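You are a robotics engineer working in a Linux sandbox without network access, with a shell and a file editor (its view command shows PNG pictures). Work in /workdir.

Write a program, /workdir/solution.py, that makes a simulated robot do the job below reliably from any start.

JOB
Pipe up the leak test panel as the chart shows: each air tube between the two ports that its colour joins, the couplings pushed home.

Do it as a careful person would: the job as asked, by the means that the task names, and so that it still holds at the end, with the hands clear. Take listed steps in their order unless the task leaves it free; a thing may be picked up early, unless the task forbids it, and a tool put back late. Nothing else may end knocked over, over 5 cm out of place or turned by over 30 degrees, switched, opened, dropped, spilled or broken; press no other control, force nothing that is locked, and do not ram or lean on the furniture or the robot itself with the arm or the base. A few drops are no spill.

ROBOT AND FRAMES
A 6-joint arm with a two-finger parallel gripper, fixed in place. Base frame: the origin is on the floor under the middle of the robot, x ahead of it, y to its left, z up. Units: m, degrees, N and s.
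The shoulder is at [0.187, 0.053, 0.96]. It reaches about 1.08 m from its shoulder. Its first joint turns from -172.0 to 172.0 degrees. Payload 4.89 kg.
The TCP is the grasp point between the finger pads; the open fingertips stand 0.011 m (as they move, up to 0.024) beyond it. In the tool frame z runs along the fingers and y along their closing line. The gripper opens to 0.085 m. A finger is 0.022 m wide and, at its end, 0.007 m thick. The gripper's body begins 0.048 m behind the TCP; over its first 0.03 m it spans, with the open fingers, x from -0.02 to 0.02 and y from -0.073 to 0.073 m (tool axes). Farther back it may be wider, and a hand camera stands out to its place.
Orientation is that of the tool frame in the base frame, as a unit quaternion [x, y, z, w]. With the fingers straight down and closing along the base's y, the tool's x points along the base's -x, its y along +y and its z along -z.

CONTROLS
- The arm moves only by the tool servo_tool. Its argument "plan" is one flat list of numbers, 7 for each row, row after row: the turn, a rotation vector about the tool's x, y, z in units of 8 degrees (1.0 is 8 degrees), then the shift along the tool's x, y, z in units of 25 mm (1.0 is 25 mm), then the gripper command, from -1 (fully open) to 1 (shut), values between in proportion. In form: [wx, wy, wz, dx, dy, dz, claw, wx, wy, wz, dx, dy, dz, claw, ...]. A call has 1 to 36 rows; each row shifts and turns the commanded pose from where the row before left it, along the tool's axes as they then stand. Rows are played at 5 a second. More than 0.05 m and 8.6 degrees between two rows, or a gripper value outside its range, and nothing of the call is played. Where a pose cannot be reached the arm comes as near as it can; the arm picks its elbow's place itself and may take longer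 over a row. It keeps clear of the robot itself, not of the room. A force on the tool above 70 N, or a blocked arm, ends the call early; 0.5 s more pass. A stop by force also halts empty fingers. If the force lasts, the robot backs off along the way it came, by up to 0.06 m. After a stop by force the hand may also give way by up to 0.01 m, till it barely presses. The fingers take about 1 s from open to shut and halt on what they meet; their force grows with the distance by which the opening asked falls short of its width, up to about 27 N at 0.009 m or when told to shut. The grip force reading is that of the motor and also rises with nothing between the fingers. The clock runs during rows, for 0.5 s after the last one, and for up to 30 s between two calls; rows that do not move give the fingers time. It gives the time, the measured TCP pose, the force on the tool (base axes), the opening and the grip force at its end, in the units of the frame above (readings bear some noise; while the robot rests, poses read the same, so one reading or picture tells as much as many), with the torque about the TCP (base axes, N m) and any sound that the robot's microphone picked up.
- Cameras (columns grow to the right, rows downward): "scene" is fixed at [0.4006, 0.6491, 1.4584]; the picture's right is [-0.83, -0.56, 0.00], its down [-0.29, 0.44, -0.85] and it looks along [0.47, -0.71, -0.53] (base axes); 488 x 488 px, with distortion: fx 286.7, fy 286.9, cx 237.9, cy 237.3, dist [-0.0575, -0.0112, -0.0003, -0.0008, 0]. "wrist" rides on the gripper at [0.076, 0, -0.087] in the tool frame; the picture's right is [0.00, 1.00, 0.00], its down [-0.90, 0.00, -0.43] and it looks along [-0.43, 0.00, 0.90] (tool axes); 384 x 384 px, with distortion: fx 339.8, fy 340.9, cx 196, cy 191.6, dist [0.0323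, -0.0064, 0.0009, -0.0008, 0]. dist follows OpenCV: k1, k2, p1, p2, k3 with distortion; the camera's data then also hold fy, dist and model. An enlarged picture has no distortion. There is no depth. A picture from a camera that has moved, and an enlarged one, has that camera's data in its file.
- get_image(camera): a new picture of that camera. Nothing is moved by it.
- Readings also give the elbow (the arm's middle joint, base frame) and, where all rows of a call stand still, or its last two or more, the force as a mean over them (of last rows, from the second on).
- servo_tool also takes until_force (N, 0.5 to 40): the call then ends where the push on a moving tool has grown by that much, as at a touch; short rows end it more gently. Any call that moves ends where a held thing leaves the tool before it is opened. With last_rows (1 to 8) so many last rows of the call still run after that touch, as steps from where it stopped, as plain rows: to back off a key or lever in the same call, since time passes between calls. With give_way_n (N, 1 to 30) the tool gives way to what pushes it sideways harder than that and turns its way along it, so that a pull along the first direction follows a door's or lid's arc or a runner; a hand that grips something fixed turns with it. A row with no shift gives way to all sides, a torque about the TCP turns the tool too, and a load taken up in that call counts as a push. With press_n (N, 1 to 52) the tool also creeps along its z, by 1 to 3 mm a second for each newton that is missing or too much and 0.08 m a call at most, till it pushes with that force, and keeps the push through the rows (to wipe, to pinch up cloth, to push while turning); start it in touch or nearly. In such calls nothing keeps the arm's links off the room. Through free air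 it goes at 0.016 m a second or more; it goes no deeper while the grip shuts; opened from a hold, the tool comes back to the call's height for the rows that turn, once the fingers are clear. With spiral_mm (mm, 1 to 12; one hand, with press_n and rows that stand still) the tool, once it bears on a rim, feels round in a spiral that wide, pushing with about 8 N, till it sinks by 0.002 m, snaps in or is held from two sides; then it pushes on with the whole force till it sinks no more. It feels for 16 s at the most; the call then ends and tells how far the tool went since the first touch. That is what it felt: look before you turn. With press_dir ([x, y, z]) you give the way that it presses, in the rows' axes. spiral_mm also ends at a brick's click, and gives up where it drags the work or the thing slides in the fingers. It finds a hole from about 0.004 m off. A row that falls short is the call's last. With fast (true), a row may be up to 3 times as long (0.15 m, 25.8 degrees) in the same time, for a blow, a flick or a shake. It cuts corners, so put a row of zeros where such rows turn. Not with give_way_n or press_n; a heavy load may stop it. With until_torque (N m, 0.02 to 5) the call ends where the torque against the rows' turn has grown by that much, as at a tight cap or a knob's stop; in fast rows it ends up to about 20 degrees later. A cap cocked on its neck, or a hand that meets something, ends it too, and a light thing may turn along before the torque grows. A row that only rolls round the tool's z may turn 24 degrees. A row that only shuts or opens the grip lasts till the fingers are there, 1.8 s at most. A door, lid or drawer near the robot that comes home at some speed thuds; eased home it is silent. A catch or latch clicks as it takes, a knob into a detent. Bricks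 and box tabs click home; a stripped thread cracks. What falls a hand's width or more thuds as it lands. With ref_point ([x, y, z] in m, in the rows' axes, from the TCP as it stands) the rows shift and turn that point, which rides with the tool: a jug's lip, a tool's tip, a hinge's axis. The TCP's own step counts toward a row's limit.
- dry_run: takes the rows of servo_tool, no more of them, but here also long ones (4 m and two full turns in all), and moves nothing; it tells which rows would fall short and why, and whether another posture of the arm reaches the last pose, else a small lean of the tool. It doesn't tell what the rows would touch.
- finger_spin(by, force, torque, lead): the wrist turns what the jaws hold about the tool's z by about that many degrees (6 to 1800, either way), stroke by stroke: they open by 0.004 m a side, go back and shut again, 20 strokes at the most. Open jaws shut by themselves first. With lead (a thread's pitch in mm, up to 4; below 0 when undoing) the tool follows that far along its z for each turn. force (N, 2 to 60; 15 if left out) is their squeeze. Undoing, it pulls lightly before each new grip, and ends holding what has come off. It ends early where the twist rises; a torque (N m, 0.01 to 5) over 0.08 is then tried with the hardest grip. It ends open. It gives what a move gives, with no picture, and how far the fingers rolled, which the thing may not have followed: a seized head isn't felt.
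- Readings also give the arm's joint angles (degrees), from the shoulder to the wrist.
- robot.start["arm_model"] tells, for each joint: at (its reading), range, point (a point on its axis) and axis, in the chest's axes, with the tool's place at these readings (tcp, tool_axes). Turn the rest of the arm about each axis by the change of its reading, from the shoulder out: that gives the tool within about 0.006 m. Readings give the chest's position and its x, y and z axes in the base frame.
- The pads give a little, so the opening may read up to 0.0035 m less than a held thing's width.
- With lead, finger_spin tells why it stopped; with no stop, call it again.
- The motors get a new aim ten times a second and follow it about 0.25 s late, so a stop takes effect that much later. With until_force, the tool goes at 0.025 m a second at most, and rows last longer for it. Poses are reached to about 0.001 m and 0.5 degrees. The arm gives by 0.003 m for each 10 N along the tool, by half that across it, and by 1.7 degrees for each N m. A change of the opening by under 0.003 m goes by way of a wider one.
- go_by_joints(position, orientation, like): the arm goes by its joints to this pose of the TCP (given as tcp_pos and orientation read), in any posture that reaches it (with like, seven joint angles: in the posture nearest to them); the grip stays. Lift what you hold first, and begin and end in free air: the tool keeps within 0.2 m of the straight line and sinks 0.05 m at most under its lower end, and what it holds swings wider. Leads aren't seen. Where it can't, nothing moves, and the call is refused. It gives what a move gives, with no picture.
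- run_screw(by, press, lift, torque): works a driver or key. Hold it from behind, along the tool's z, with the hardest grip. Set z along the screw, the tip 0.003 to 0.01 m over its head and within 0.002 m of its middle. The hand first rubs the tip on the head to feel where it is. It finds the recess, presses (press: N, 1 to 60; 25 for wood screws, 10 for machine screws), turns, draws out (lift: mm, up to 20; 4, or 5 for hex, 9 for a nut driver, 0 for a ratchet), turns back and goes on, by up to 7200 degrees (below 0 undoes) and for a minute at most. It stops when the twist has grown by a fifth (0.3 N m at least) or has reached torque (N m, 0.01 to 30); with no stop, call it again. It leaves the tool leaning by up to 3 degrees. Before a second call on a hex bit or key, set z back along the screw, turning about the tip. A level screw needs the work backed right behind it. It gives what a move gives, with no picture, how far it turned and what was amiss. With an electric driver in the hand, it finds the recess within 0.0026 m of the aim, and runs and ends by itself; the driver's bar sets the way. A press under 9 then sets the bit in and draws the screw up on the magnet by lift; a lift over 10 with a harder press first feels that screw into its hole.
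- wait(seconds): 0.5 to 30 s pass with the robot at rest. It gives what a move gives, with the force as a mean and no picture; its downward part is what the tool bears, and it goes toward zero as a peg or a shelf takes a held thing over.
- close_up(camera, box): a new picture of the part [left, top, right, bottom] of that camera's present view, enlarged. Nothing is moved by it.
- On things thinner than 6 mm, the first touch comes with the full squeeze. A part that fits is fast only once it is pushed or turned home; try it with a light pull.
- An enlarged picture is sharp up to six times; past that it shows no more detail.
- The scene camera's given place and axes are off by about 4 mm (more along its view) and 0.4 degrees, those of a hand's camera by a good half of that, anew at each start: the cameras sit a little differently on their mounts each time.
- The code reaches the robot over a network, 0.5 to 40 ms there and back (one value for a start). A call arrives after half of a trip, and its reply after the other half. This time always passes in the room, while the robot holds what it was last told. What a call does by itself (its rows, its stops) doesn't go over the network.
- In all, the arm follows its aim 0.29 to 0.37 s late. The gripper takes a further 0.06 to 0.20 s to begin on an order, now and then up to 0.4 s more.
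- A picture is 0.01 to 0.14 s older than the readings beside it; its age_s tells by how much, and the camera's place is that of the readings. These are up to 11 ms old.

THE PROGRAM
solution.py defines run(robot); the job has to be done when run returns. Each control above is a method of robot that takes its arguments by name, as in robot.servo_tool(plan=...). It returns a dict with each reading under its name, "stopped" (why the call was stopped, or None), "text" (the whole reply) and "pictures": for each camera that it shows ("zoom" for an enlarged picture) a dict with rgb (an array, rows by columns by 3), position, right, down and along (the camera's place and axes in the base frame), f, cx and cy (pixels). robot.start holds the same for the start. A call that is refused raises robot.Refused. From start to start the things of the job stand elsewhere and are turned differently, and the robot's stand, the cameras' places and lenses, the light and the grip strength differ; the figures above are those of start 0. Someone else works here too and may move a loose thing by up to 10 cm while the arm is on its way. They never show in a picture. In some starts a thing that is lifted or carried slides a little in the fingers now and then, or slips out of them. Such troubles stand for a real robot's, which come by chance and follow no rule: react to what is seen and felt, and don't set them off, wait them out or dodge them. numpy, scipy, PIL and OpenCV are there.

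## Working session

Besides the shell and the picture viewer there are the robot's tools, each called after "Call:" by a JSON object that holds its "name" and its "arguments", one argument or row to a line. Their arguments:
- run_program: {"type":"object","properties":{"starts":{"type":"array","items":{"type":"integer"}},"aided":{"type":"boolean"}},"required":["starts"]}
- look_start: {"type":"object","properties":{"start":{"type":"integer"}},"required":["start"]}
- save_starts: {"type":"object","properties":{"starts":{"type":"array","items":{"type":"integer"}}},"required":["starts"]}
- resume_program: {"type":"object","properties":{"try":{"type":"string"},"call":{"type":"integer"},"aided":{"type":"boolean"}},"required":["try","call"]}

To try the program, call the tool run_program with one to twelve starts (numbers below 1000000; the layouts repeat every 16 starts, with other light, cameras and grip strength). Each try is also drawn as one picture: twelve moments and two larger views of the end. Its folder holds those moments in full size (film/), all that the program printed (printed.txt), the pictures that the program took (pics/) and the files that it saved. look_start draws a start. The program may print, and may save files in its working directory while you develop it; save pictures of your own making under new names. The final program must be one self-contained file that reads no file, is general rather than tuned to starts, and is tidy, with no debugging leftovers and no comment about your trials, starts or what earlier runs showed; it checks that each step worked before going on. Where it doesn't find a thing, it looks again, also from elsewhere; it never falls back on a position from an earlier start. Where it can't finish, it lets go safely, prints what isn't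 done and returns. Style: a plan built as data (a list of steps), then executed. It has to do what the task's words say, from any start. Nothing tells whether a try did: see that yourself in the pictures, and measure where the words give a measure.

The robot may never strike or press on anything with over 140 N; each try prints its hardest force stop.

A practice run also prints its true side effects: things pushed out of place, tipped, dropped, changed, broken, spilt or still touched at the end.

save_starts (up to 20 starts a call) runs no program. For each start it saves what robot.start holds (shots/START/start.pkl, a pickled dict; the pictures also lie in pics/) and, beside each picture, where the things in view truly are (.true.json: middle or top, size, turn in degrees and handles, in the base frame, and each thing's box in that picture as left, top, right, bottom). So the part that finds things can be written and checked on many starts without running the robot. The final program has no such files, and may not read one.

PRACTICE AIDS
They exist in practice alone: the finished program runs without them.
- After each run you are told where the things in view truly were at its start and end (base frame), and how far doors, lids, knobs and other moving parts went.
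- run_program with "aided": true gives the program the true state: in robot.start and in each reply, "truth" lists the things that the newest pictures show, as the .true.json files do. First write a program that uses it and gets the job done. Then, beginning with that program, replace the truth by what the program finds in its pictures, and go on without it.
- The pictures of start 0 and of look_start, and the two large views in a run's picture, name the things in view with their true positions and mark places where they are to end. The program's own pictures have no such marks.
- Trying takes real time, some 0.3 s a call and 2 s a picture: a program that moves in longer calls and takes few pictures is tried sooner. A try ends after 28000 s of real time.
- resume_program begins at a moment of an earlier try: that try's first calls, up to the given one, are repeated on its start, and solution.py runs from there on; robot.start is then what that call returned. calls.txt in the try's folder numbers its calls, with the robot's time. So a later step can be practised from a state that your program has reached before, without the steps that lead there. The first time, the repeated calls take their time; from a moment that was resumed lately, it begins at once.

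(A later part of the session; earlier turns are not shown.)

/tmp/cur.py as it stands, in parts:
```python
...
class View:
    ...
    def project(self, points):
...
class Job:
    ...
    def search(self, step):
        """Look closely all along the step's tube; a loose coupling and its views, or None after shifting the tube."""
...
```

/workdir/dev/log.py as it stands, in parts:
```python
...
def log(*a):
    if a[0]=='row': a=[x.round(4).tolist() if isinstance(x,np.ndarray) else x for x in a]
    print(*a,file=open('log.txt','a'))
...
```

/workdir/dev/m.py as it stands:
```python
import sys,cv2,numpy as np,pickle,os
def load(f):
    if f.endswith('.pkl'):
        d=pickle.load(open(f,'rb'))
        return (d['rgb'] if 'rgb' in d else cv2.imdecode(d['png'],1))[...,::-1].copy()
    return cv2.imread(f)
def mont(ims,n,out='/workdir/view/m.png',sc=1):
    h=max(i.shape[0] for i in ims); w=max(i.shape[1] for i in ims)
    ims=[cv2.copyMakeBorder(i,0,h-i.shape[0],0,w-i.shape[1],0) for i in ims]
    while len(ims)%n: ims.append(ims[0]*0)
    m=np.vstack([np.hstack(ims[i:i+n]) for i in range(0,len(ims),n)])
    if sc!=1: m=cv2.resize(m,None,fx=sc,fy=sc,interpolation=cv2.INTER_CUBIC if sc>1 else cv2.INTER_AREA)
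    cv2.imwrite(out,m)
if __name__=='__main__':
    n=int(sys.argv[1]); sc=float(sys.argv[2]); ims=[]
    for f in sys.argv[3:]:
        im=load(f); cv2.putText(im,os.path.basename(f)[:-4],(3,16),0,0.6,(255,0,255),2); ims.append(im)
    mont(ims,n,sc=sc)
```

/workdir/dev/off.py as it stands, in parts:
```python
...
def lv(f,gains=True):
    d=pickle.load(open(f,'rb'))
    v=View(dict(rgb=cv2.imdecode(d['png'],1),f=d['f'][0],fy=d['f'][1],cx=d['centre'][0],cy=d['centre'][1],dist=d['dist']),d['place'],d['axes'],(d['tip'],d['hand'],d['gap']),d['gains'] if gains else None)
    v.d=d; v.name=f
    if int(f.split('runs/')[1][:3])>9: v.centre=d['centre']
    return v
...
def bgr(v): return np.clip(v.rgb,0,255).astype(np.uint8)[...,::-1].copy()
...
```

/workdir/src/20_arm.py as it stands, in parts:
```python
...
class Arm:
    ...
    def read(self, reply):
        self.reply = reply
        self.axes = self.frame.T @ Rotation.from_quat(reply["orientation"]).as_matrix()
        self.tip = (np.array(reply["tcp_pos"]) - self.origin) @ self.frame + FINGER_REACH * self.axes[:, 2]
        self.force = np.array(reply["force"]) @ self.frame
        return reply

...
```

```bash
cd /workdir; cat > dev/s.py <<'E'
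import sys,re
# compact log: successes in one word, others in full
run=sys.argv[1]; full=len(sys.argv)>2
T=open('/workdir/runs/%s/log.txt'%run).read().replace('np.float64','')
def short(l):
    l=re.sub(r'hover ([0-9.]+) \[.*?\]',r'hov\1',l); l=re.sub(r'TRUE \[.*?\] \d+','',l)
    l=re.sub(r'^(enter|push) (\[.*?\]) \[.*?\]',r'\1\2',l); l=re.sub(r'^pull (\S+) \[.*?\]',r'pull\1',l)
    l=re.sub(r'^seen \[(.*?)\]',lambda m:'at'+','.join(str(round(float(x))) for x in m[1].split()),l)
    l=re.sub(r'^(down|slide) \[(.*?)\]',lambda m:m[1][:2]+','.join(str(round(float(x))) for x in m[2].split()),l)
    l=re.sub(r'^STEP (\w+) (\S+) t \S+ pic (\d+).*',r'\1\2 v\3',l)
    return re.sub(r' +',' ',l.replace('False','F').replace('True','T')).replace('[ ','[').strip()
ok=[]
for blk in T.split('\nCP ')[1:]:
    L=[l for l in blk.split('\n') if re.match(r'\d+$|STEP|seen|hover|down|slide|gap|hold|enter|spiral|push|pull|park|tug|search|  !|carry|note',l)]
    s=' '.join(short(l)[:110] for l in L)
    good=re.search(r'snap.* pull\S+ T',s)
    if good and not full and 'spiral' not in s and '!' not in s:
        m=re.match(r'(\d+) (\S+)',s); sl=re.search(r' sl(-?\d+) gap',s)
        ok.append(m[2]+('' if not sl or sl[1]=='0' else '/sl'+sl[1]))
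    else:
        if ok: print('   ok',*ok); ok=[]
        print(s)
if ok: print('   ok',*ok)
S=[l.split() for l in T.replace('[',' ').split('\n') if l.startswith('seated')]
if S: print('   seated n=%d min fit %s shape %s dx %s'%(len(S),min(float(s[3]) for s in S),min(float(s[4]) for s in S),min(float(s[5]) for s in S)))
E
for s in 0 5 4 6; do echo == $s; python3 dev/s.py 011_start$s; done
```

```text
== 0
52 !resync [-1.5 -0.8 -2.7] 0.0022065375075150918 orange-0.326 v29 at-70,-324,7 0 0 G(c0.0 p20 off0 sl0 gap26/26 ) hov0.92 do-1,0,1 F gap 0.0143 hold 0.74 0 0.0 [0.4 -0.3 -0. ] -1.3 enter[-1.7 -0.1 -0.5] T push[0.3 -0.5 -0.3] snap T pull0.0 T
117 orange-0.162 v39 at-57,-265,7 16 0 G(c0.0 p20 off0 sl0 gap26/26 ) hov0.92 do0,0,-1 F gap 0.0139 !stop 153 stopped in row 12: the held thing left the tool; the commanded pose is now the measured one
   ok orange-0.162
205 purple-0.264 v59 at-70,-120,7 -2 -1 G(c0.2 p20 off0 sl0 gap26/26 ) hov0.91 do0,-1,0 F gap 0.0139 hold 0.44 0 0.0 [0.6 0.2 0. ] -1.0 enter[-2. -0. -0.1] T !stop 251 stopped in row 3: it sank and bears again, or is held from two sides; the commanded pose is now the  spiral [4.6 -0.4 0.6] [-0.3 2.4 -0.5] None time_s: 347.8 push[1.2 -0. 0.6] snap T pull-0.1 T
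255 purple-0.202 v71 at-56,-76,7 26 0 G(c3.6 p20 off0 sl0 gap26/26 ) hov0.92 do0,0,0 F gap 0.0139 hold 0.38 0 0.0 [0.7 -0. -0. ] -1.2 enter[-2.2 -0.3 -0.1] T !stop 307 stopped in row 3: it sank and bears again, or is held from two sides; the commanded pose is now the  spiral [6. -0.1 1.5] [-0.6 0.5 -0.6] snap time_s: 441.6 push[0.7 -0.1 1.2] None T pull0.1 T
   ok blue0.326
362 blue0.162 v92 at-69,214,7 -31 -1 G(c0.0 p20 off0 sl0 gap26/26 ) hov0.92 do0,0,0 F gap 0.0139 hold 0.68 -4 0.0 [0.4 -0.2 0. ] -1.9 enter[-2.7 -0.1 -0.8] T !stop 407 stopped in row 3: it sank and bears again, or is held from two sides; the commanded pose is now the  spiral [2. -0.8 -1. ] [-0.7 1.5 -0.9] None time_s: 592.1 push[-0.3 -0.6 -0.9] snap T pull-0.1 T
   ok black0.224
459 black0.286 v114 at-72,-5,7 -46 -1 G(c0.0 p20 off0 sl0 gap26/26 ) hov0.92 do0,0,0 F gap 0.014 hold 0.89 -4 0.0 [-0.2 0.3 -0. ] -2.0 enter[-2.9 0.6 -0.5] T !stop 511 stopped in row 3: it sank and bears again, or is held from two sides; the commanded pose is now the  spiral [1.6 -0.6 -0.3] [-1.6 0.5 1.5] None time_s: 760.5 push[-0.6 -0. -0.8] snap T pull-0.1 T
515 red0.122 v127 at-150,321,8 -20 -1 G(c1.4 p20 off0 sl0 gap26/26 ) hov0.92 do0,0,0 F gap 0.014 hold 0.71 2 0.0 [-0.4 0. -0. ] -2.4 enter[-2.5 0.3 -0.1] T spiral [4.5 0.5 2. ] [-6.3 -0.7 0.5] None time_s: 861.9 push[1. 0. 1.3] snap T pull-0.1 T
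573 !resync [-3.2 0.3 -0.5] 0.006450342883075339 red-0.02 v139 at-136,345,7 54 -1 G(c0.7 p20 off0 sl0 gap26/26 ) hov0.92 do1,0,-1 F gap 0.0141 hold 0.69 2 0.0 [-0.3 0. -0. ] -1.5 enter[-2.3 -0.4 -1. ] T spiral [2.8 -0.6 2.6] [-8.1 6. -0.1] None time_s: 968.0 push[0.1 -0.6 1. ] snap T pull-0.0 T
631 !resync [2.8 -1.6 -2.4] 0.01049385449218125 green0.082 v152 !resync [2.8 0.7 -1.2] 0.0033970423952195405 at-138,-175,6 54 1 G(c7.5 p20 off0 sl32 gap20/20 ) hov0.89 do0,0,0 F sl0,0,0 F gap 0.0141 hold 0.5 -6 0.0 [-10.4 -0. -0. ] -1.8 park [-160. 82.2] 0
687 !resync [-2.3 1.3 -1.7] 0.006392717460989685 green0.082 v165 at-176,69,7 54 -1 G(c2.4 p20 off0 sl0 gap26/26 ) hov0.92 do0,-1,-1 F gap 0.0139 hold 0.46 -2 0.0 [0.2 -0.1 0. ] -0.2 enter[-1.7 -0.1 -0.7] T push[0.6 -0.2 -1.4] snap T pull0.0 T
743 !resync [-2.3 1.5 1.2] 0.0020033118596115202 green-0.06 v197 at-48,-164,7 -1 -1 G(c32.7 p20 off0 sl-48 gap20/20 ) hov0.86 do0,0,2 T sl-6,0,2 T gap 0.0033
850 green-0.06 v207 at-55,-184,7 -26 0 G(c49.8 p20 off-9 sl-22 gap20/20 ) hov0.88 do0,0,0 F sl0,0,0 F gap 0.0038
893 green-0.06 v217 at-48,-191,7 -32 0 G(c61.0 p30 off-9 sl-48 gap20/20 ) hov0.89 do1,0,0 F sl-40,25,0 T gap 0.0033
935 green-0.06 v227 at-48,-190,7 -35 -1 G(c61.2 p45 off-4 sl-22 gap20/20 RELOC) hov0.83 do0,0,1 F sl0,0,0 F gap 0.0037
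978 green-0.06 v237 at-41,-196,7 -35 -1 None tug (array([-80.2, -102.2, 33.1]), (10.6)) do0,0,-1 F gap 0.0028
1026 !resync [-0.3 0.1 -3.3] 0.005984693401479999 yellow-0.122 v249 at-70,120,7 -43 -1 G(c8.4 p20 off0 sl0 gap20/20 ) hov0.92 do0,0,0 F gap 0.0141 hold 0.69 4 0.0 [0.9 -0.1 -0. ] -1.6 enter[-1.4 0.1 -0.9] T push[0. 0.3 -0.3] snap T pull-0.1 T
1078 !resync [-3.6 -0.1 -0.6] 0.008048006883687123 yellow0.042 v261 at-99,15,16 -121 -28 G(c8.5 p20 off0 sl29 gap20/20 ) hov0.93 do0,0,0 F sl0,0,-1 F gap 0.0141 hold 0.61 -2 0.0 [-4.7 0.1 -0. ] 0.8 park [-150. -7.5] 0
1130 !resync [0.8 0.1 3.6] 0.013435340631421017 yellow0.042 v271 at-137,63,8 -71 -3 G(c5.0 p20 off0 sl-34 gap26/26 ) hov0.88 do0,0,0 F sl0,0,0 F gap 0.0001
1170 yellow0.042 v281 at-113,36,10 -41 0 G(c7.4 p20 off0 sl-34 gap20/20 ) hov0.88 do0,0,1 F sl0,-1,1 F gap 0.0
1214 yellow0.042 v290 at-100,25,16 -26 -18 G(c8.3 p20 off0 sl-48 gap26/26 ) hov0.7 do0,1,0 F sl0,0,0 F gap 0.0001
1253 yellow0.042 v299 at-83,20,16 168 31 G(c20.0 p-30 off8 sl45 gap3/20 RELOC) do0,0,-1 F sl0,0,-1 F gap 0.0
1292 yellow0.042 v308 at-76,19,16 171 32 G(c25.2 p-45 off0 sl45 gap3/20 RELOC) hov0.7 do0,0,-1 F sl1,-1,-1 F gap 0.0
1330 green-0.06 v317 at-107,-179,8 -81 0 G(c12.1 p20 off-9 sl0 gap26/26 ) hov0.92 do-1,-1,-1 F gap 0.0139
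1371 !heard 1372 pop green-0.06 v327 at-102,-140,8 -47 -2 G(c3.0 p20 off0 sl0 gap26/26 ) hov0.92 do0,1,-1 F gap 0.0137 hold 0.43 -2 -12.0 [-1.1 0.1 0.2] -1.8 enter[-4. 0.1 -0.4] T !stop 1419 stopped in row 3: it sank and bears again, or is held from two sides; the commanded pose is now the spiral [0.9 -0.7 -0.6] [0.3 0.5 -0.8] None time_s: 2056.3 push[-2. -0.2 -0.1] snap T pull-0.1 T
1423 yellow0.042 v337 at-70,19,15 179 34 G(c29.4 p-45 off15 sl45 gap3/20 RELOC) hov0.66 do0,0,0 F sl0,0,0 F gap 0.0002
1463 yellow0.042 v346 at-69,22,17 -1 -29 G(c32.8 p45 off-4 sl-34 gap20/20 RELOC) hov0.56 do1,1,-1 F sl0,1,0 F gap 0.0
1501 yellow0.042 v355 at-70,22,19 161 54 None tug None
1535 yellow0.042 v366 at-76,26,29 -59 -52 G(c22.2 p32 off-9 sl-48 gap20/20 RELOC) do0,0,0 F sl1,1,-1 F gap 0.0
1575 !resync [-1.5 0.2 -2.7] 0.004136795399591322 yellow0.042 v375 at-80,29,29 -57 -56 G(c30.2 p36 off-4 sl-48 gap20/20 RELOC) tug None
1610 yellow0.042 v386 at-80,30,30 -72 -51 G(c24.4 p31 off-9 sl-34 gap20/20 RELOC) do0,-1,0 F sl0,-1,1 F gap 0.0
1650 yellow0.042 v395 at-79,30,31 -67 -47 G(c27.1 p30 off-9 sl-48 gap20/20 ) do1,-1,0 F sl0,0,-2 F gap 0.0
1690 !resync [0.7 -1.3 -2.9] 0.004340577583303851 yellow0.042 v404 at-68,24,15 -179 30 G(c27.9 p-45 off15 sl60 gap3/20 RELOC) hov0.7 do-1,-1,0 F sl0,-2,-1 F gap 0.0
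1732 !resync [-1.6 -0.2 3.3] 0.004191030114772979 !resync [1.7 1. -2.9] 0.006048786191784358 yellow0.042 v435 search [array([-73., 52., 15.]), array([-40., -101., 15.]), array([-64., -17., 15.]), array([-55., 94., 15.]), at-65,20,18 159 56 None tug None
1850 yellow0.042 v453
1878 !resync [-2.8 -1.2 -2. ] 0.006186869640507194 yellow0.042 v483 search [array([-61., 58., 15.]), array([-40., -92., 15.]), array([-76., -26., 15.]), array([-91., 100., 15.]), at-61,23,14 -170 51 None tug None
2031 !resync [4.4 0.1 -1.5] 0.012006182265339255 yellow0.042 v514 at-61,22,14 -173 52 None tug None
2120 purple-0.264 v541 at-18,-263,46 -2 -1 G(c0.0 p20 off0 sl0 gap26/26 ) hov0.92 do-1,0,0 F gap 0.014
2156 purple-0.264 v550 at-20,-263,45 -2 0 G(c2.0 p20 off0 sl-12 gap26/26 ) hov0.9 do2,0,0 F sl2,0,0 F gap 0.014
2196 purple-0.202 v559 at-53,-217,7 -7 -2 G(c4.1 p20 off0 sl0 gap20/20 ) hov0.92 do1,0,0 T gap 0.014 hold 0.4 6 0.0 [2.8 -0.1 -0. ] 8.9 park [-130. -171.6] 0
2240 purple-0.202 v569 at-44,-105,11 43 -17 None tug (array([-77.8, -124.9, 9.2]), (1.3)) do0,0,-1 F gap 0.0024
2286 !resync [-0.7 1.9 -3. ] 0.00818509072345253 purple-0.202 v581 at-88,-146,6 48 -1 G(c0.0 p20 off0 sl0 gap26/26 ) hov0.92 do0,-1,0 T gap 0.0138 hold 0.39 0 0.0 [1.2 0.2 -0. ] -0.7 enter[-1.8 -0.2 -0.6] T push[1.3 -0.2 -0.7] snap T pull-0.0 T
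2336 purple-0.264 v592 at-22,-264,45 0 1 G(c2.5 p20 off0 sl-22 gap26/26 ) hov0.9 do0,0,-1 F sl0,0,0 F gap 0.014 !heard 2378 pop hold 0.44 0 0.0 [-0.1 0.1 -0. ] -1.7 enter[-3.2 0. -0.3] T !stop 2387 stopped in row 3: it sank and bears again, or is held from two sides; the commanded pose is now the spiral [4.8 -0.2 2.3] [-1.5 -0. 0.2] snap time_s: 3252.8 push[0.3 -0.1 1.6] None T pull0.1 T
   seated n=30 min fit 0.0 shape 0.41 dx -2.5
== 5
   ok black0.224
118 black0.286 v41 at-131,13,7 -70 -4 G(c3.2 p20 off0 sl-12 gap26/26 ) hov0.92 do1,-1,0 F sl0,1,0 T gap 0.0141 hold 0.83 -2 0.0 [1.4 0.6 -0. ] 1.1 enter[-3. 0. -0.7] T !stop 169 stopped in row 3: it sank and bears again, or is held from two sides; the commanded pose is now the  spiral [1.7 -1.2 -0.3] [0.1 -0.7 -1.2] None time_s: 244.7 push[-0.8 -0.9 -0. ] snap T pull-0.0 T
173 orange-0.326 v54 at-125,-321,6 -29 -1 G(c0.0 p20 off0 sl0 gap26/26 ) hov0.92 do0,0,0 F gap 0.0137 hold 0.65 2 0.0 [1.4 0.6 0. ] -0.3 enter[-2.2 -0.4 -0.4] T !stop 225 stopped in row 3: it sank and bears again, or is held from two sides; the commanded pose is now the  spiral [3. -1.1 -1.2] [-0.5 -1. -0.8] None time_s: 329.5 push[0.8 -0.8 -0.8] snap T pull-0.1 T
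229 !resync [-2. -2.7 0.1] 0.006972688065439214 orange-0.162 v64 at-70,-257,7 27 -1 G(c0.0 p20 off0 sl0 gap26/26 ) hov0.92 do0,0,0 F gap 0.0141 hold 0.6 0 0.0 [0.2 0.6 0. ] -0.8 enter[-2. -0.4 -0.9] T push[0.2 -0.3 -0.6] snap T pull0.0 T
277 yellow-0.122 v75 at-66,95,6 14 0 G(c2.4 p20 off0 sl0 gap26/26 ) hov0.92 do0,0,0 F gap 0.014 hold 0.64 0 0.0 [-1.7 0.8 -0. ] -2.2 enter[-7.2 -0.2 -0.2] T !stop 326 stopped in row 3: it sank and bears again, or is held from two sides; the commanded pose is now the  spiral [-0. -1.1 -0.1] [-0.4 -0.6 1.4] None time_s: 493.3 push[-2.4 -0.7 0.3] snap T pull-0.1 T
330 !resync [-1.9 0.6 -3.2] 0.003071819478115523 yellow0.042 v87 at-110,75,7 65 -1 G(c3.1 p20 off0 sl-12 gap26/26 ) hov0.92 do0,0,0 F sl-5,-10,0 T gap 0.0142 hold 0.64 -2 0.0 [-0.9 1. -0. ] -1.6 enter[-1.9 0.4 -0.6] T push[-0.8 0.2 0. ] snap T pull-0.1 T
   ok green0.082
439 green-0.06 v110 at-143,-95,7 -56 -2 G(c6.1 p20 off0 sl45 gap3/26 ) hov0.93 do1,-1,0 F sl1,-1,0 F gap 0.0141 hold 0.43 0 0.0 [0.2 0.7 -0. ] -0.4 enter[-3. -0.1 -1.1] T !stop 489 stopped in row 3: it sank and bears again, or is held from two sides; the commanded pose is now the  spiral [1.6 -0.7 -1.2] [-0.5 0.9 -0.2] None time_s: 731.8 push[-0.7 -0.2 -0.8] snap T pull-0.0 T
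   ok purple-0.264
541 purple-0.202 v131 at-154,-162,7 70 -1 G(c4.1 p20 off0 sl32 gap26/26 ) hov0.93 do0,0,0 F sl2,3,0 T gap 0.0138 hold 0.46 -2 0.0 [-0.9 0.7 -0. ] -1.4 park [-90. -233.4] 0
589 !resync [-2.7 -1.2 -1.3] 0.004021792264162663 purple-0.202 v141 at-76,-206,6 27 0 G(c3.4 p20 off0 sl0 gap26/26 ) hov0.92 do1,0,0 F gap 0.0139 hold 0.39 2 0.0 [0.8 0.5 -0. ] -1.2 enter[-2.7 -0.4 -0.2] T !stop 634 stopped in row 3: it sank and bears again, or is held from two sides; the commanded pose is now the  spiral [3.2 -1.2 -0.1] [-2.3 0.1 0. ] None time_s: 951.8 push[0.5 -0.9 0.1] snap T pull-0.0 T
   ok blue0.162
685 !resync [-2.9 -1.8 -0.1] 0.006488598776661747 blue0.326 v161 at-65,237,6 -2 -1 G(c4.3 p20 off0 sl0 gap26/26 ) hov0.78 do0,0,0 F gap 0.0135
725 !resync [0.9 -1. -2.7] 0.006407551084910606 blue0.326 v171 at-106,315,7 36 -2 G(c6.0 p20 off0 sl22 gap26/26 ) hov0.93 do0,1,0 F sl0,1,0 F gap 0.014 hold 0.6 -4 0.0 [-0.7 0.7 0. ] 0.2 enter[-3. -0.4 -0.6] T !stop 772 stopped in row 3: it sank and bears again, or is held from two sides; the commanded pose is now the  spiral [1.9 0.1 -0.6] [-1.4 -1.9 -0.2] None time_s: 1155.1 push[-0.7 0.1 -0.6] snap T pull-0.1 T
   ok red-0.02
823 red0.122 v192 at-150,235,8 83 -5 G(c7.5 p20 off0 sl-48 gap20/20 ) hov0.92 do0,0,0 F sl0,-1,0 F gap 0.0028
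865 red0.122 v202 at-145,239,7 87 -1 G(c9.3 p30 off-4 sl-34 gap20/20 ) hov0.92 do0,0,0 F sl0,-18,0 T gap 0.0024
909 red0.122 v212 at-140,239,8 86 -3 G(c8.2 p20 off-4 sl-48 gap20/20 ) hov0.92 do1,0,0 F sl-1,-10,0 T gap 0.0031
952 red0.122 v222 at-144,244,8 84 -3 G(c14.0 p30 off-9 sl-22 gap20/20 ) tug (array([-147.2, 204.1, 0.6]), (0.7)) do0,0,0 F gap 0.0022
1001 red0.122 v234 at-110,182,18 73 14 G(c2.2 p20 off-4 sl0 gap20/20 ) hov0.92 do1,0,-1 F gap 0.0141 hold 0.49 2 0.0 [-2.3 0.5 -0. ] -3.5 enter[-4.8 -0. -0.5] T !stop 1047 stopped in row 3: it sank and bears again, or is held from two sides; the commanded pose is now the spiral [3.8 -0.1 2. ] [1.7 -1. -1.4] snap time_s: 1555.3 push[-2. -0.3 2. ] None T pull-0.0 T
   seated n=14 min fit 0.61 shape 0.76 dx -1.2
== 4
52 !resync [2.9 -1.2 -3.9] 0.0029696234998402293 !short 83 out of reach, approached as far as the arm can: row 4 (row 4: joint 3 at its end (1 is at the should black0.224 v29 !resync [1.4 -4.2 -0.5] 0.0022619206018341387 at-83,16,7 -38 0 G(c3.8 p20 off0 sl-22 gap26/26 ) !resync [-0.5 4.9 0.7] 0.004758466227400504 hov0.9 do1,-2,0 F sl0,-2,-1 F gap 0.014 hold 0.82 -2 0.0 [0.3 0.7 -0. ] -1.2 enter[-1.7 0.3 -0.1] T push[-0.2 0.2 0.1] snap T pull-0.0 T
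118 !resync [0.2 -2.8 2. ] 0.008462193039874638 !resync [2.6 3.2 -1.1] 0.00748510382107076 !resync [-2.6 1.2 2.3] 0.008918558921054198 !resync [0.1 -1.9 -4. ] 0.004285244161090161 !resync [-3.1 -0.7 0.7] 0.004172776600325099 black0.286 v41 !resync [0.1 -1.5 -2.6] 0.005747330841343851 !resync [3.2 2. 2.4] 0.003861723389398025 at-125,17,8 -70 -1 G(c2.3 p20 off0 sl-12 gap26/26 ) hov0.92 do-1,2,-2 F sl-5,10,-2 T gap 0.0134 hold 0.74 0 0.0 [0.1 0.2 -0. ] -2.7 enter[-2.6 -0.2 -0.5] T !stop 172 stopped in row 3: it sank and bears again, or is held from two sides; the commanded pose is now the  spiral [5.8 -1.6 1.1] [1.4 1.5 -1.1] snap time_s: 256.0 push[0.7 -0.8 0.3] None T pull0.1 T
176 !resync [-0.8 -0.6 3.5] 0.004184459946884937 !resync [2.7 -0.6 -1.4] 0.005509228095067209 !resync [-5.2 -0.4 0.1] 0.001996587462663252 !resync [-1.4 1.4 -3. ] 0.003074005248620143 !resync [2.6 1.7 3.4] 0.0035325545043324025 green0.082 v54 at-56,-67,8 -5 -1 G(c0.0 p20 off0 sl0 gap26/26 ) !resync [3.3 0.2 -0. ] 0.0032853838402542856 hov0.92 do-1,-1,-1 F gap 0.0141 hold 0.42 -2 0.0 [0. 0.3 -0. ] -1.9 enter[-3.2 -0.1 -0. ] T spiral [6.1 0.2 -1.4] [-8.5 -1. 8.7] snap time_s: 354.0 push[0.3 0.2 -2.2] None T pull-0.0 T
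233 !resync [1.1 -1.8 -2.4] 0.00502370313981082 !resync [-4.6 1.7 -0.2] 0.004006069323008587 !resync [0.9 3.5 1. ] 0.002212915167555537 !resync [2.7 -0.8 3.3] 0.004262345174390615 !resync [-0.8 -3.5 -1.5] 0.0021941110634753056 !resync [2.4 1.8 0.6] 0.005023785292967153 green-0.06 v66 at-71,-93,7 -49 -1 G(c0.0 p20 off0 sl0 gap26/26 ) hov0.92 do0,-1,-2 T gap 0.0139 hold 0.44 0 0.0 [1.5 0.3 0. ] -1.0 enter[-4.4 0.4 -0.5] T !stop 284 stopped in row 3: it sank and bears again, or is held from two sides; the commanded pose is now the  spiral [3.1 -0.3 0.5] [0.7 0. 0.1] None time_s: 438.4 push[0.7 -0.1 -0.1] snap T pull0.0 T
288 yellow-0.122 v76 at-80,119,7 -1 0 G(c0.6 p20 off0 sl0 gap26/26 ) hov0.92 do-1,-1,1 F gap 0.0141 hold 0.65 0 0.0 [-0.5 0.2 -0. ] -1.9 enter[-2.3 -0. -0.7] T !stop 333 stopped in row 3: it sank and bears again, or is held from two sides; the commanded pose is now the  spiral [5.3 -0.1 -0.3] [0.1 0.6 0.8] snap time_s: 527.9 push[0. -0.2 0.1] None T pull-0.1 T
337 !resync [-2.7 -1.6 4.9] 0.0029713798253616086 !resync [3.6 1.8 -0.2] 0.003532518011275937 !resync [-2.9 1. -3. ] 0.005019550136355022 !resync [-0.4 0.6 3.3] 0.0019711512631251462 yellow0.042 v88 !resync [0.4 -0.7 -4.4] 0.0022377311452684845 at-119,92,7 50 -1 G(c1.2 p20 off0 sl0 gap26/26 ) hov0.92 do-2,0,-1 F gap 0.0138 hold 0.61 0 0.0 [-0.7 0.1 -0. ] -0.6 enter[-2.7 -0.2 -0.7] T !stop 387 stopped in row 3: it sank and bears again, or is held from two sides; the commanded pose is now the  spiral [5.9 -0.5 0.2] [-0.8 0.4 -0.4] snap time_s: 612.6 push[0. -0.4 0.1] None T pull-0.1 T
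391 !resync [2.6 -1.5 -1. ] 0.006484741900537133 !resync [-3.4 -0.7 0.3] 0.004126822346792968 !resync [-0.6 3.1 1. ] 0.0065847973035062365 red0.122 v99 !resync [0.1 -2.5 -3.5] 0.003620726406984395 at-92,333,7 -1 -1 G(c0.0 p20 off0 sl0 gap26/26 ) hov0.92 do-1,0,-2 F gap 0.0142 hold 0.58 0 0.0 [-0.1 0.2 -0. ] -1.7 enter[-1.8 -0. -0.8] T push[-0.8 -0.3 -0.4] snap T pull0.0 T
443 !resync [-1.8 -1.2 2.4] 0.0019914877117595074 !resync [0.3 2.8 -3. ] 0.004130639554100843 !resync [0.4 -1.6 2.7] 0.00617629053613179 red-0.02 v111 at-112,339,8 56 -6 G(c0.2 p20 off0 sl0 gap26/26 ) hov0.92 do0,0,0 F gap 0.0138 hold 0.58 0 0.0 [-0.4 0.5 -0. ] -0.7 enter[-2. 0.6 -0.7] T !stop 494 stopped in row 3: it sank and bears again, or is held from two sides; the commanded pose is now the  spiral [5.6 0.5 1.2] [-0.7 0.2 -0.1] snap time_s: 797.5 push[0.4 0.5 0.8] None T pull-0.0 T
498 !resync [2.9 -1.2 0.2] 0.006003914088498746 !resync [-2.3 2.4 0.6] 0.003532554504332569 !resync [0.3 -3.9 0.3] 0.004183326854140204 !resync [1.4 2.4 -2.6] 0.0015543793023569952 purple-0.264 v124 !resync [-3.4 -0.5 2.7] 0.0036419120549868733 !resync [1.7 -1. -2.5] 0.003969444840350415 at-49,-233,8 18 -1 G(c0.0 p20 off0 sl0 gap26/26 ) hov0.92 do0,-1,-1 F gap 0.0141 hold 0.44 -2 -12.0 [-0.8 0.1 0.3] -1.6 enter[-3.2 -0.2 -0.3] T !stop 550 stopped in row 3: it sank and bears again, or is held from two sides; the commanded pose is now the  spiral [5.1 -0.7 4.5] [0.1 1.7 -0.9] snap time_s: 892.7 push[-0.8 -0.4 4.3] None T pull-0.0 T
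554 !short 556 out of reach, approached as far as the arm can: row 8 (row 8: joint 3 at its end (1 is at the shoul !resync [2.3 -0.5 -4.9] 0.0041742786818301115 !resync [-1.2 -1.7 2.3] 0.004108251849967724 purple-0.202 v135 !resync [0.4 4. -0.7] 0.005206191872083182 at-67,-186,8 25 -1 G(c0.0 p20 off0 sl0 gap26/26 ) hov0.92 do0,-1,-1 F gap 0.0139 hold 0.4 -4 -12.0 [0.3 0.1 0.9] 9.2 park [-120. -202.7] 0
599 !resync [-0.4 -4.3 1.6] 0.00042070623822740294 !resync [1.4 2.7 -1.4] 0.004261289819674686 purple-0.202 v145 !resync [0.9 1.7 4.8] 0.007234957618086013 at-111,-192,8 49 -2 G(c0.0 p20 off0 sl0 gap26/26 ) hov0.92 do-1,2,-1 F gap 0.0138 hold 0.4 0 0.0 [-1.1 0.3 0. ] -0.8 enter[-3. 0. -0.6] T spiral [2.8 -1.9 5. ] [-8.6 15. 0. ] None time_s: 1044.0 push[0.7 -0.9 2.8] snap T pull0.0 T
649 !resync [1.3 0.2 -3.1] 0.004167693526707767 !resync [-2.1 1.3 2.2] 0.005511735046980715 orange-0.326 v155 !resync [1.4 -2.5 2.1] 0.006166364315441486 at-96,-344,7 1 0 G(c0.0 p20 off0 sl0 gap26/26 ) hov0.92 do1,0,-1 F gap 0.0142 !resync [2.2 0.8 -2.1] 0.006586506761519431 hold 0.54 -2 0.0 [-0.4 0. 0. ] -1.9 enter[-2.5 0.2 0.3] T !stop 693 stopped in row 3: it sank and bears again, or is held from two sides; the commanded pose is now the  spiral [4.9 -0.5 1.7] [-0. 0.6 -0.3] snap time_s: 1122.1 push[-0.2 -0.6 1.5] None T pull0.0 T
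697 !short 699 out of reach, approached as far as the arm can: row 7 (row 7: joint 3 at its end (1 is at the shoul !resync [4.4 1.6 -0.6] 0.002134066535718645 !resync [-1. -2.7 -1.1] 0.003993776551541867 !resync [-2.8 2.5 -2.8] 0.004108251849967724 !resync [4.4 -0.8 2.6] 0.003993776551541865 orange-0.162 v165 !resync [-4.1 -3.1 2. ] 0.004536420286100573 !resync [0.9 2.9 -1.3] 0.004003464827485584 at-53,-271,8 13 -1 G(c16.8 p30 off-9 sl-48 gap20/20 ) hov0.9 do1,1,-1 F sl-25,-6,-1 T gap 0.0028
736 !short 738 out of reach, approached as far as the arm can: row 7 (row 7: joint 3 at its end (1 is at the shoul !resync [-5. -1.6 1.6] 0.005509264559084126 orange-0.162 v175 !resync [3.9 0.4 -2.2] 0.0016988103268247845 at-53,-270,8 13 -1 G(c16.7 p30 off-4 sl22 gap26/26 ) hov0.9 do-1,0,1 F sl0,0,2 F gap 0.0135 !resync [0.1 -1.1 3.4] 0.006586117211650644 hold 0.44 0 -12.0 [0.6 0.4 0.1] 6.6 enter[-6.3 0.8 0.3] T !stop 789 stopped in row 3: it sank and bears again, or is held from two sides; the commanded pose is now the  spiral [1.8 -1.1 3.5] [-1.5 0.4 -0.1] None time_s: 1272.3 push[0.8 -0.8 2.3] snap T pull-0.1 T
793 !short 795 out of reach, approached as far as the arm can: row 11 (row 11: joint 3 at its end (1 is at the sho !resync [-0.6 4. 1.5] 0.0020113321684454813 !resync [1.3 -2.8 -2.6] 0.0011255979522488968 !resync [0.6 2.3 2.5] 0.004261289819674686 blue0.162 v186 at-99,209,7 -15 0 G(c1.3 p20 off0 sl0 gap26/26 ) hov0.92 do-1,-2,0 F gap 0.0141 hold 0.67 0 0.0 [0.8 0.3 -0. ] -1.3 enter[-1.3 -0.1 -0.6] T push[0.2 -0.1 -0.7] snap T pull-0.0 T
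844 !resync [-0.2 3. 0.8] 0.002005462744799854 !resync [-0.3 -2.7 -2.2] 0.006179740979369833 !resync [-1.1 0.1 3.3] 0.001996830596728298 blue0.326 v196 !resync [0.8 0.1 -3.1] 0.0020785708923724 at-87,306,7 8 0 G(c0.8 p20 off0 sl0 gap20/20 ) hov0.92 do0,0,-1 F gap 0.0133 hold 0.64 -4 0.0 [-0.8 0.2 0. ] -1.8 enter[-3.6 -0.2 -1. ] T !stop 891 stopped in row 3: it sank and bears again, or is held from two sides; the commanded pose is now the  spiral [4.5 -0.1 1. ] [0.1 0.6 -0.8] snap time_s: 1425.5 push[-0.7 -0.1 1.1] None T pull-0.0 T !resync [1. 2.6 -3.5] 0.005978427241460048 !resync [-2.7 -4. -0.1] 0.005612638478286219 !resync [-0.7 -3.8 -1.3] 0.006167053154390201
   seated n=14 min fit 0.61 shape 0.73 dx -0.9
== 6
52 blue0.162 v29 at-49,202,7 2 -1 G(c0.0 p20 off0 sl0 gap26/26 ) hov0.92 do0,0,0 F gap 0.0142 hold 0.64 -2 0.0 [0.4 0.4 -0. ] -1.4 enter[-2.7 -0. 0.4] T !stop 115 stopped in row 3: it sank and bears again, or is held from two sides; the commanded pose is now the  spiral [3.4 -1.3 2.4] [-0.2 1.6 -0.3] None time_s: 154.8 push[1.1 -0.3 1.1] snap T pull0.0 T
119 blue0.326 v39 at-55,247,7 20 -1 G(c0.0 p20 off0 sl0 gap26/26 ) hov0.92 do0,0,0 F gap 0.014 hold 0.69 -4 0.0 [-0.3 0.8 0. ] -1.1 enter[-3.4 -0.1 -0.6] T !stop 163 stopped in row 3: it sank and bears again, or is held from two sides; the commanded pose is now the  spiral [5.8 0.1 0.4] [-0.6 1.4 -0.1] snap time_s: 242.8 push[0.7 0.3 0.1] None T pull-0.1 T
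   ok black0.224
219 black0.286 v62 at-92,7,8 -54 -5 G(c0.2 p20 off0 sl0 gap26/26 ) hov0.92 do0,0,0 F gap 0.014 hold 0.64 0 -12.0 [2. 0.5 0.4] 9.2 park [-100. 254.9] 0
267 black0.286 v75 at-116,273,10 86 -20 G(c4.9 p20 off0 sl-34 gap20/20 ) hov0.89 do0,0,0 F sl0,1,0 F gap 0.014 hold 0.88 -4 0.0 [1.7 0.6 -0. ] 1.3 enter[-2.7 0.1 -1.2] T !stop 326 stopped in row 3: it sank and bears again, or is held from two sides; the commanded pose is now the  spiral [6.5 0.5 -0.9] [-0.6 -0.4 -1. ] snap time_s: 509.4 push[0.8 0.4 -0.7] None T pull0.0 T
330 green0.082 v85 at-126,-58,7 8 -1 G(c0.0 p20 off0 sl0 gap26/26 ) hov0.92 do1,0,0 F gap 0.0139 hold 0.44 -2 0.0 [-0.5 0.6 -0. ] -1.8 enter[-2.8 0.4 -0.5] T !stop 373 stopped in row 3: it sank and bears again, or is held from two sides; the commanded pose is now the  spiral [5.1 -0.2 -0.8] [-0.6 0.2 0.4] None time_s: 593.5 push[0.3 0.2 -0.5] snap T pull-0.0 T
377 !resync [0.9 -3. -0.6] 0.0029714103136617986 !resync [0.7 2.9 -0.7] 0.004544349092628399 green-0.06 v97 at-112,-89,7 -60 -2 G(c1.6 p20 off0 sl0 gap26/26 ) hov0.92 do0,0,0 F gap 0.014 hold 0.43 0 0.0 [1.2 0.5 0. ] -0.7 enter[-2.3 0.3 -0.4] T spiral [5.7 0.2 3.4] [-6.3 -1.4 -3.1] None time_s: 686.4 push[5.5 0.4 4.5] snap F pull-0.2 T
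   ok yellow-0.122/sl-48
480 yellow0.042 v119 at-136,83,7 58 0 G(c2.9 p20 off0 sl0 gap26/26 ) hov0.92 do0,0,0 F gap 0.014 hold 0.68 4 0.0 [-0.8 0.6 -0. ] -1.9 enter[-2. 0.1 -0.8] T !stop 532 stopped in row 3: it sank and bears again, or is held from two sides; the commanded pose is now the  spiral [5. 0.1 1.1] [-1. -0.3 -0.6] None time_s: 862.9 push[1.3 0.1 0.5] snap T pull-0.1 T
536 red0.122 v130 at-178,283,8 -6 -1 G(c2.7 p20 off-4 sl0 gap26/26 ) hov0.92 do0,0,0 F gap 0.0141 hold 0.69 0 0.0 [-0.2 0.8 -0. ] -2.1 enter[-2.7 -0.4 -0.4] T !stop 581 stopped in row 3: it sank and bears again, or is held from two sides; the commanded pose is now the  spiral [6. 0.7 2.2] [-1.4 0.6 -0.2] snap time_s: 957.0 push[1.4 0.2 0.5] None T pull0.0 T
585 red-0.02 v142 at-161,309,7 73 -1 G(c5.9 p20 off0 sl32 gap20/20 ) hov0.93 do0,0,0 F sl0,1,0 F gap 0.0141 hold 0.61 0 0.0 [-0.5 0.4 -0. ] -0.9 enter[-2.5 -0. -0. ] T !stop 636 stopped in row 3: it sank and bears again, or is held from two sides; the commanded pose is now the  spiral [3.4 -1.3 1.1] [0.2 1.7 0.6] None time_s: 1057.1 push[0.4 -0.3 0.6] snap T pull0.0 T
   ok orange-0.326
696 orange-0.162 v165 at-63,-262,7 21 -1 G(c0.0 p20 off0 sl0 gap26/26 ) hov0.92 do0,0,0 F gap 0.0141 hold 0.71 0 0.0 [-0.8 0.8 0. ] -1.9 enter[-2.2 0.7 -0.6] T !stop 742 stopped in row 3: it sank and bears again, or is held from two sides; the commanded pose is now the  spiral [6.2 0.4 3.2] [-0.9 0.3 -0.5] snap time_s: 1224.8 push[0.6 0.2 2.6] None T pull-0.0 T
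746 purple-0.264 v176 at-198,-221,7 19 -1 G(c1.6 p20 off0 sl0 gap26/26 ) hov0.92 do0,0,-1 F gap 0.0138 hold 0.49 0 0.0 [-0.5 0.4 -0. ] -1.4 enter[-2.4 -0.3 -0.2] T !stop 790 stopped in row 3: it sank and bears again, or is held from two sides; the commanded pose is now the  spiral [5.6 -0.5 0.2] [-0.7 0.6 0.4] snap time_s: 1309.8 push[0.4 -0.8 0.1] None T pull-0.1 T
794 !resync [-2.2 1. -2.1] 0.0047407886164026365 !resync [1.6 -2.6 0.1] 0.006968912370694635 purple-0.202 v187 at-197,-160,7 89 -3 G(c3.4 p20 off0 sl-12 gap26/26 ) hov0.92 do0,0,0 F sl1,0,0 F gap 0.0139 hold 0.43 0 -12.0 [-0.1 0.4 -0. ] 0.7 enter[-2. 0.2 -0.2] T push[-0.1 0.2 0.1] snap T pull-0.1 T !resync [-3.9 -1.4 0.2] 0.008703943206516768
   seated n=14 min fit 0.67 shape 0.74 dx -0.6
```

```bash
cd /workdir/dev; cat > top.py <<'E'
# top.py RUN:pic ...  -> orthophoto strips from the latest overview pictures before pic
from off import *
def top(run,upto,sc=1100):
    F=[f for f in sorted(glob.glob('/workdir/runs/%s/v*_overview.pkl'%run)) if int(os.path.basename(f)[1:4])<=upto]
    last={}
    for f in F[::-1]:
        d=pickle.load(open(f,'rb'))
        if d['place'][0]>-0.33 or d['axes'][0,2]>0.45:
            if d['axes'][0,2]>0.15: last.setdefault(round(d['place'][1]*10),f)
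        if len(last)==11: break
    y,x=np.meshgrid(np.arange(0.45,-0.42,-1/sc),np.arange(0.01,-0.27,-1/sc))
    P=np.dstack([x,y,np.interp(x,(-0.13,-0.03),(0.005,0.046))])
    out=np.zeros((*x.shape,3),np.uint8)
    for i,f in last.items():
        v=lv(f); m=np.abs(y-0.1*i)<=0.0505
        out[m]=cv2.remap(bgr(v),v.project(P).astype(np.float32),None,cv2.INTER_LINEAR)[m]
    cv2.putText(out,'%s v%d'%(run[4:],upto),(4,out.shape[0]-6),0,0.6,(255,0,255),2)
    return out
mont([top(a.split(':')[0],int(p)) for a in sys.argv[1:] for p in a.split(':')[1].split(',')],2)
E
cd ..; python3 - <<'E'
s=open('dev/s.py').read()
s=s.replace("|  !|carry|note',l)]","|  !|carry|note',l) and not re.search('resync|it sank|!short',l)]").replace("and 'spiral' not in s and","and ('spiral' not in s or run<'012') and")
open('dev/s.py','w').write(s)
E
for s in 7 14; do python3 dev/s.py 011_start$s | cut -c1-170; done; grep seated runs/011_start7/log.txt | grep -E 'yellow|green'
```

```text
   ok purple-0.202 purple-0.264 blue0.162 blue0.326 black0.286 black0.224
368 green0.082 v93 at-120,-80,7 25 -1 G(c1.6 p20 off0 sl0 gap26/26 ) hov0.92 do0,-1,-1 F gap 0.0141 !stop 407 stopped in row 11: the held thing left the tool; the command
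   ok green-0.06
464 green0.082 v114 at-32,-76,7 -39 0 G(c19.2 p45 off-9 sl-48 gap26/26 RELOC) hov0.89 do1,-1,0 F sl0,0,1 F gap 0.0032
503 green0.082 v125 at-28,-78,7 -30 -1 None tug (array([-77.7, -51. , 0.6]), (2.5)) do1,-1,4 T gap 0.0003
556 green0.082 v138 at-28,-79,7 -25 -1 G(c17.7 p45 off-9 sl0 gap20/20 RELOC) hov0.69 do-17,7,18 T
597 green0.082 v149 at-26,-78,7 -32 -1 None tug (array([-66.5, -55.7, 0.6]), (1.0)) do0,-2,3 T gap 0.0035
649 green0.082 v162 at-26,-92,7 -40 -1 None tug (array([-76.4, -69.8, 0.6]), (2.9)) do-1,1,3 T gap 0.0031
   ok orange-0.326
757 orange-0.162 v185 at-81,-253,7 33 0 G(c8.8 p20 off0 sl-48 gap20/20 ) hov0.86 do-2,0,0 F sl-15,-8,-1 T gap 0.0134 hold 0.79 4 0.0 [0.3 -0.4 -0. ] -1.2 park [-110. -162
   ok orange-0.162 yellow-0.122 yellow0.042/sl-12 red0.122/sl-22 red-0.02/sl45
1076 green0.082 v254 at-24,-97,7 -40 -1 None tug (array([-89.9, -71.4, 0.6]), (5.7)) do0,0,-1 F gap 0.0027
1132 green0.082 v267 at-24,-97,7 -40 -1 None tug (array([-89.2, -52.7, 0.6]), (5.8)) do1,0,-1 F gap 0.0035
1183 green0.082 v280 at-29,-150,7 -33 -1 None tug (array([-64.8, -77.9, 8.8]), (8.3)) do0,-1,-2 F gap 0.0032
1234 green0.082 v294 at-29,-150,7 -34 -1 None tug (array([-107.9, -91. , 0.6]), (9.2)) do-1,0,3 T gap 0.0001
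1290 green0.082 v307 at-28,-150,7 -38 0 None tug (array([-108.5, -79.9, 0.6]), (10.0)) do0,-1,2 T gap 0.0008
   ok green0.082/sl-22
   seated n=15 min fit 0.61 shape 0.76 dx -2.0
   ok purple-0.264 purple-0.202 orange-0.326 orange-0.162 blue0.326 blue0.162 black0.224/sl-22 black0.286 green0.082 green-0.06 yellow-0.122/sl60
639 yellow0.042 v152 at-34,95,7 -42 -1 None tug (array([-93.1, 102.9, 30.5]), (5.2)) do0,0,0 F gap 0.003
691 yellow0.042 v164 at-137,184,8 92 -2 G(c14.4 p20 off0 sl60 gap3/20 ) hov1.0 do0,0,0 F sl0,12,-1 T gap 0.0073
736 yellow0.042 v175 at-138,172,11 96 4 G(c13.0 p20 off0 sl45 gap3/20 ) hov1.0 do0,0,0 F sl-1,1,0 F gap 0.0144
787 yellow0.042 v186 at-125,154,11 92 0 G(c6.7 p20 off0 sl-34 gap20/20 ) hov0.82 do-1,0,0 F sl0,1,-1 F gap 0.0065
834 yellow0.042 v197 at-123,162,14 75 11 G(c9.4 p20 off-4 sl-33 gap20/20 ) hov0.82 do0,0,0 F sl0,1,-1 F gap 0.0061
882 yellow0.042 v208 at-130,172,11 88 2 G(c15.7 p20 off0 sl45 gap3/20 ) hov0.93 do0,1,-2 F sl0,1,0 F gap 0.0085
   ok red0.122 red-0.02/sl-12
1042 yellow0.042 v244 at-105,144,11 79 10 G(c25.4 p20 off-9 sl-47 gap20/20 ) hov0.78 do0,0,0 F sl0,0,0 F gap 0.0027
1091 yellow0.042 v254 at-96,157,12 72 22 G(c30.0 p20 off-4 sl-41 gap20/20 ) hov0.83 do0,-1,2 T sl0,0,2 F gap 0.0137
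   ok yellow0.042/sl-22
   seated n=15 min fit 0.0 shape 0.5 dx -1.0
seated yellow 1 0.89 0.88 [-0.1  0.8  0. ]
seated green 1 0.92 0.9 [-2.   0.7 -0. ]
seated green 3 0.91 0.96 [-2.   0.8  0.1]
seated yellow 1 0.75 0.9 [0.5 0.3 0. ]
seated green 1 0.91 0.89 [-0.1 -0.  -0. ]
```

```bash
cd /workdir/dev; python3 top.py 011_start0:197,261 011_start7:114,254 011_start7:307 011_start14:152,164 011_start4:196; grep -h -A12 'CP 1348\|CP 134[0-9]' ../runs/011_start7/log.txt | grep -v loose | cut -c1-150 | head -14; grep seated ../runs/011_start7/log.txt | cut -c8- | tr '\n' ';'
```

```text
CP 1343
  !resync [-2.4 -2.2 -1.8] 0.0020279139652003195
  !resync [ 4.3  1.3 -0.4] 0.004184459946884935
  !resync [-3.5  0.4  1.2] 0.003885275215700405
  !resync [ 3.3  0.4 -0.4] 0.004420786538018662
STEP green 0.082 t 2072.3 pic 320 call 1365
seen [ -63.1 -112.9    7.4] -48 -1 TRUE [-0.2 -0.3  1.2] 90 G(c12.0 p20 off0 sl-22 gap20/20 )
hover 0.92 [ 0.1  0.3 -0.3]
down [-0.6 -0.3 -0.5] False
slide [-1.1 -1.1 -0. ] False
gap 0.0141
hold 0.38 8 0.0 [-0.1 -0.3 -0. ] 0.6 TRUE [-0.7 -0.4  1.1] 94
orange 1 0.92 0.84 [-0.4  0.2 -0. ];purple 1 0.93 0.9 [-0.8  0.5 -0. ];purple 1 0.93 0.88 [-0.9  0.2 -0. ];orange 1 0.91 0.89 [0.1 0.  0. ];yellow 1 0.89 0.88 [-0.1  0.8  0. ];green 1 0.92 0.9 [-2.   0.7 -0. ];green 3 0.91 0.96 [-2.   0.8  0.1];red 1 0.91 0.9 [-0.2  0.3 -0. ];yellow 1 0.75 0.9 [0.5 0.3 0. ];green 1 0.91 0.89 [-0.1 -0.  -0. ];red 1 0.91 0.88 [ 0. -0. -0.];blue 1 0.92 0.83 [-1.   0.3 -0. ];black 1 0.9 0.83 [-0.3  0.2 -0. ];black 1 0.61 0.76 [-0.1 -0.1 -0. ];blue 1 0.89 0.81 [-1.1  0.3 -0. ];
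```

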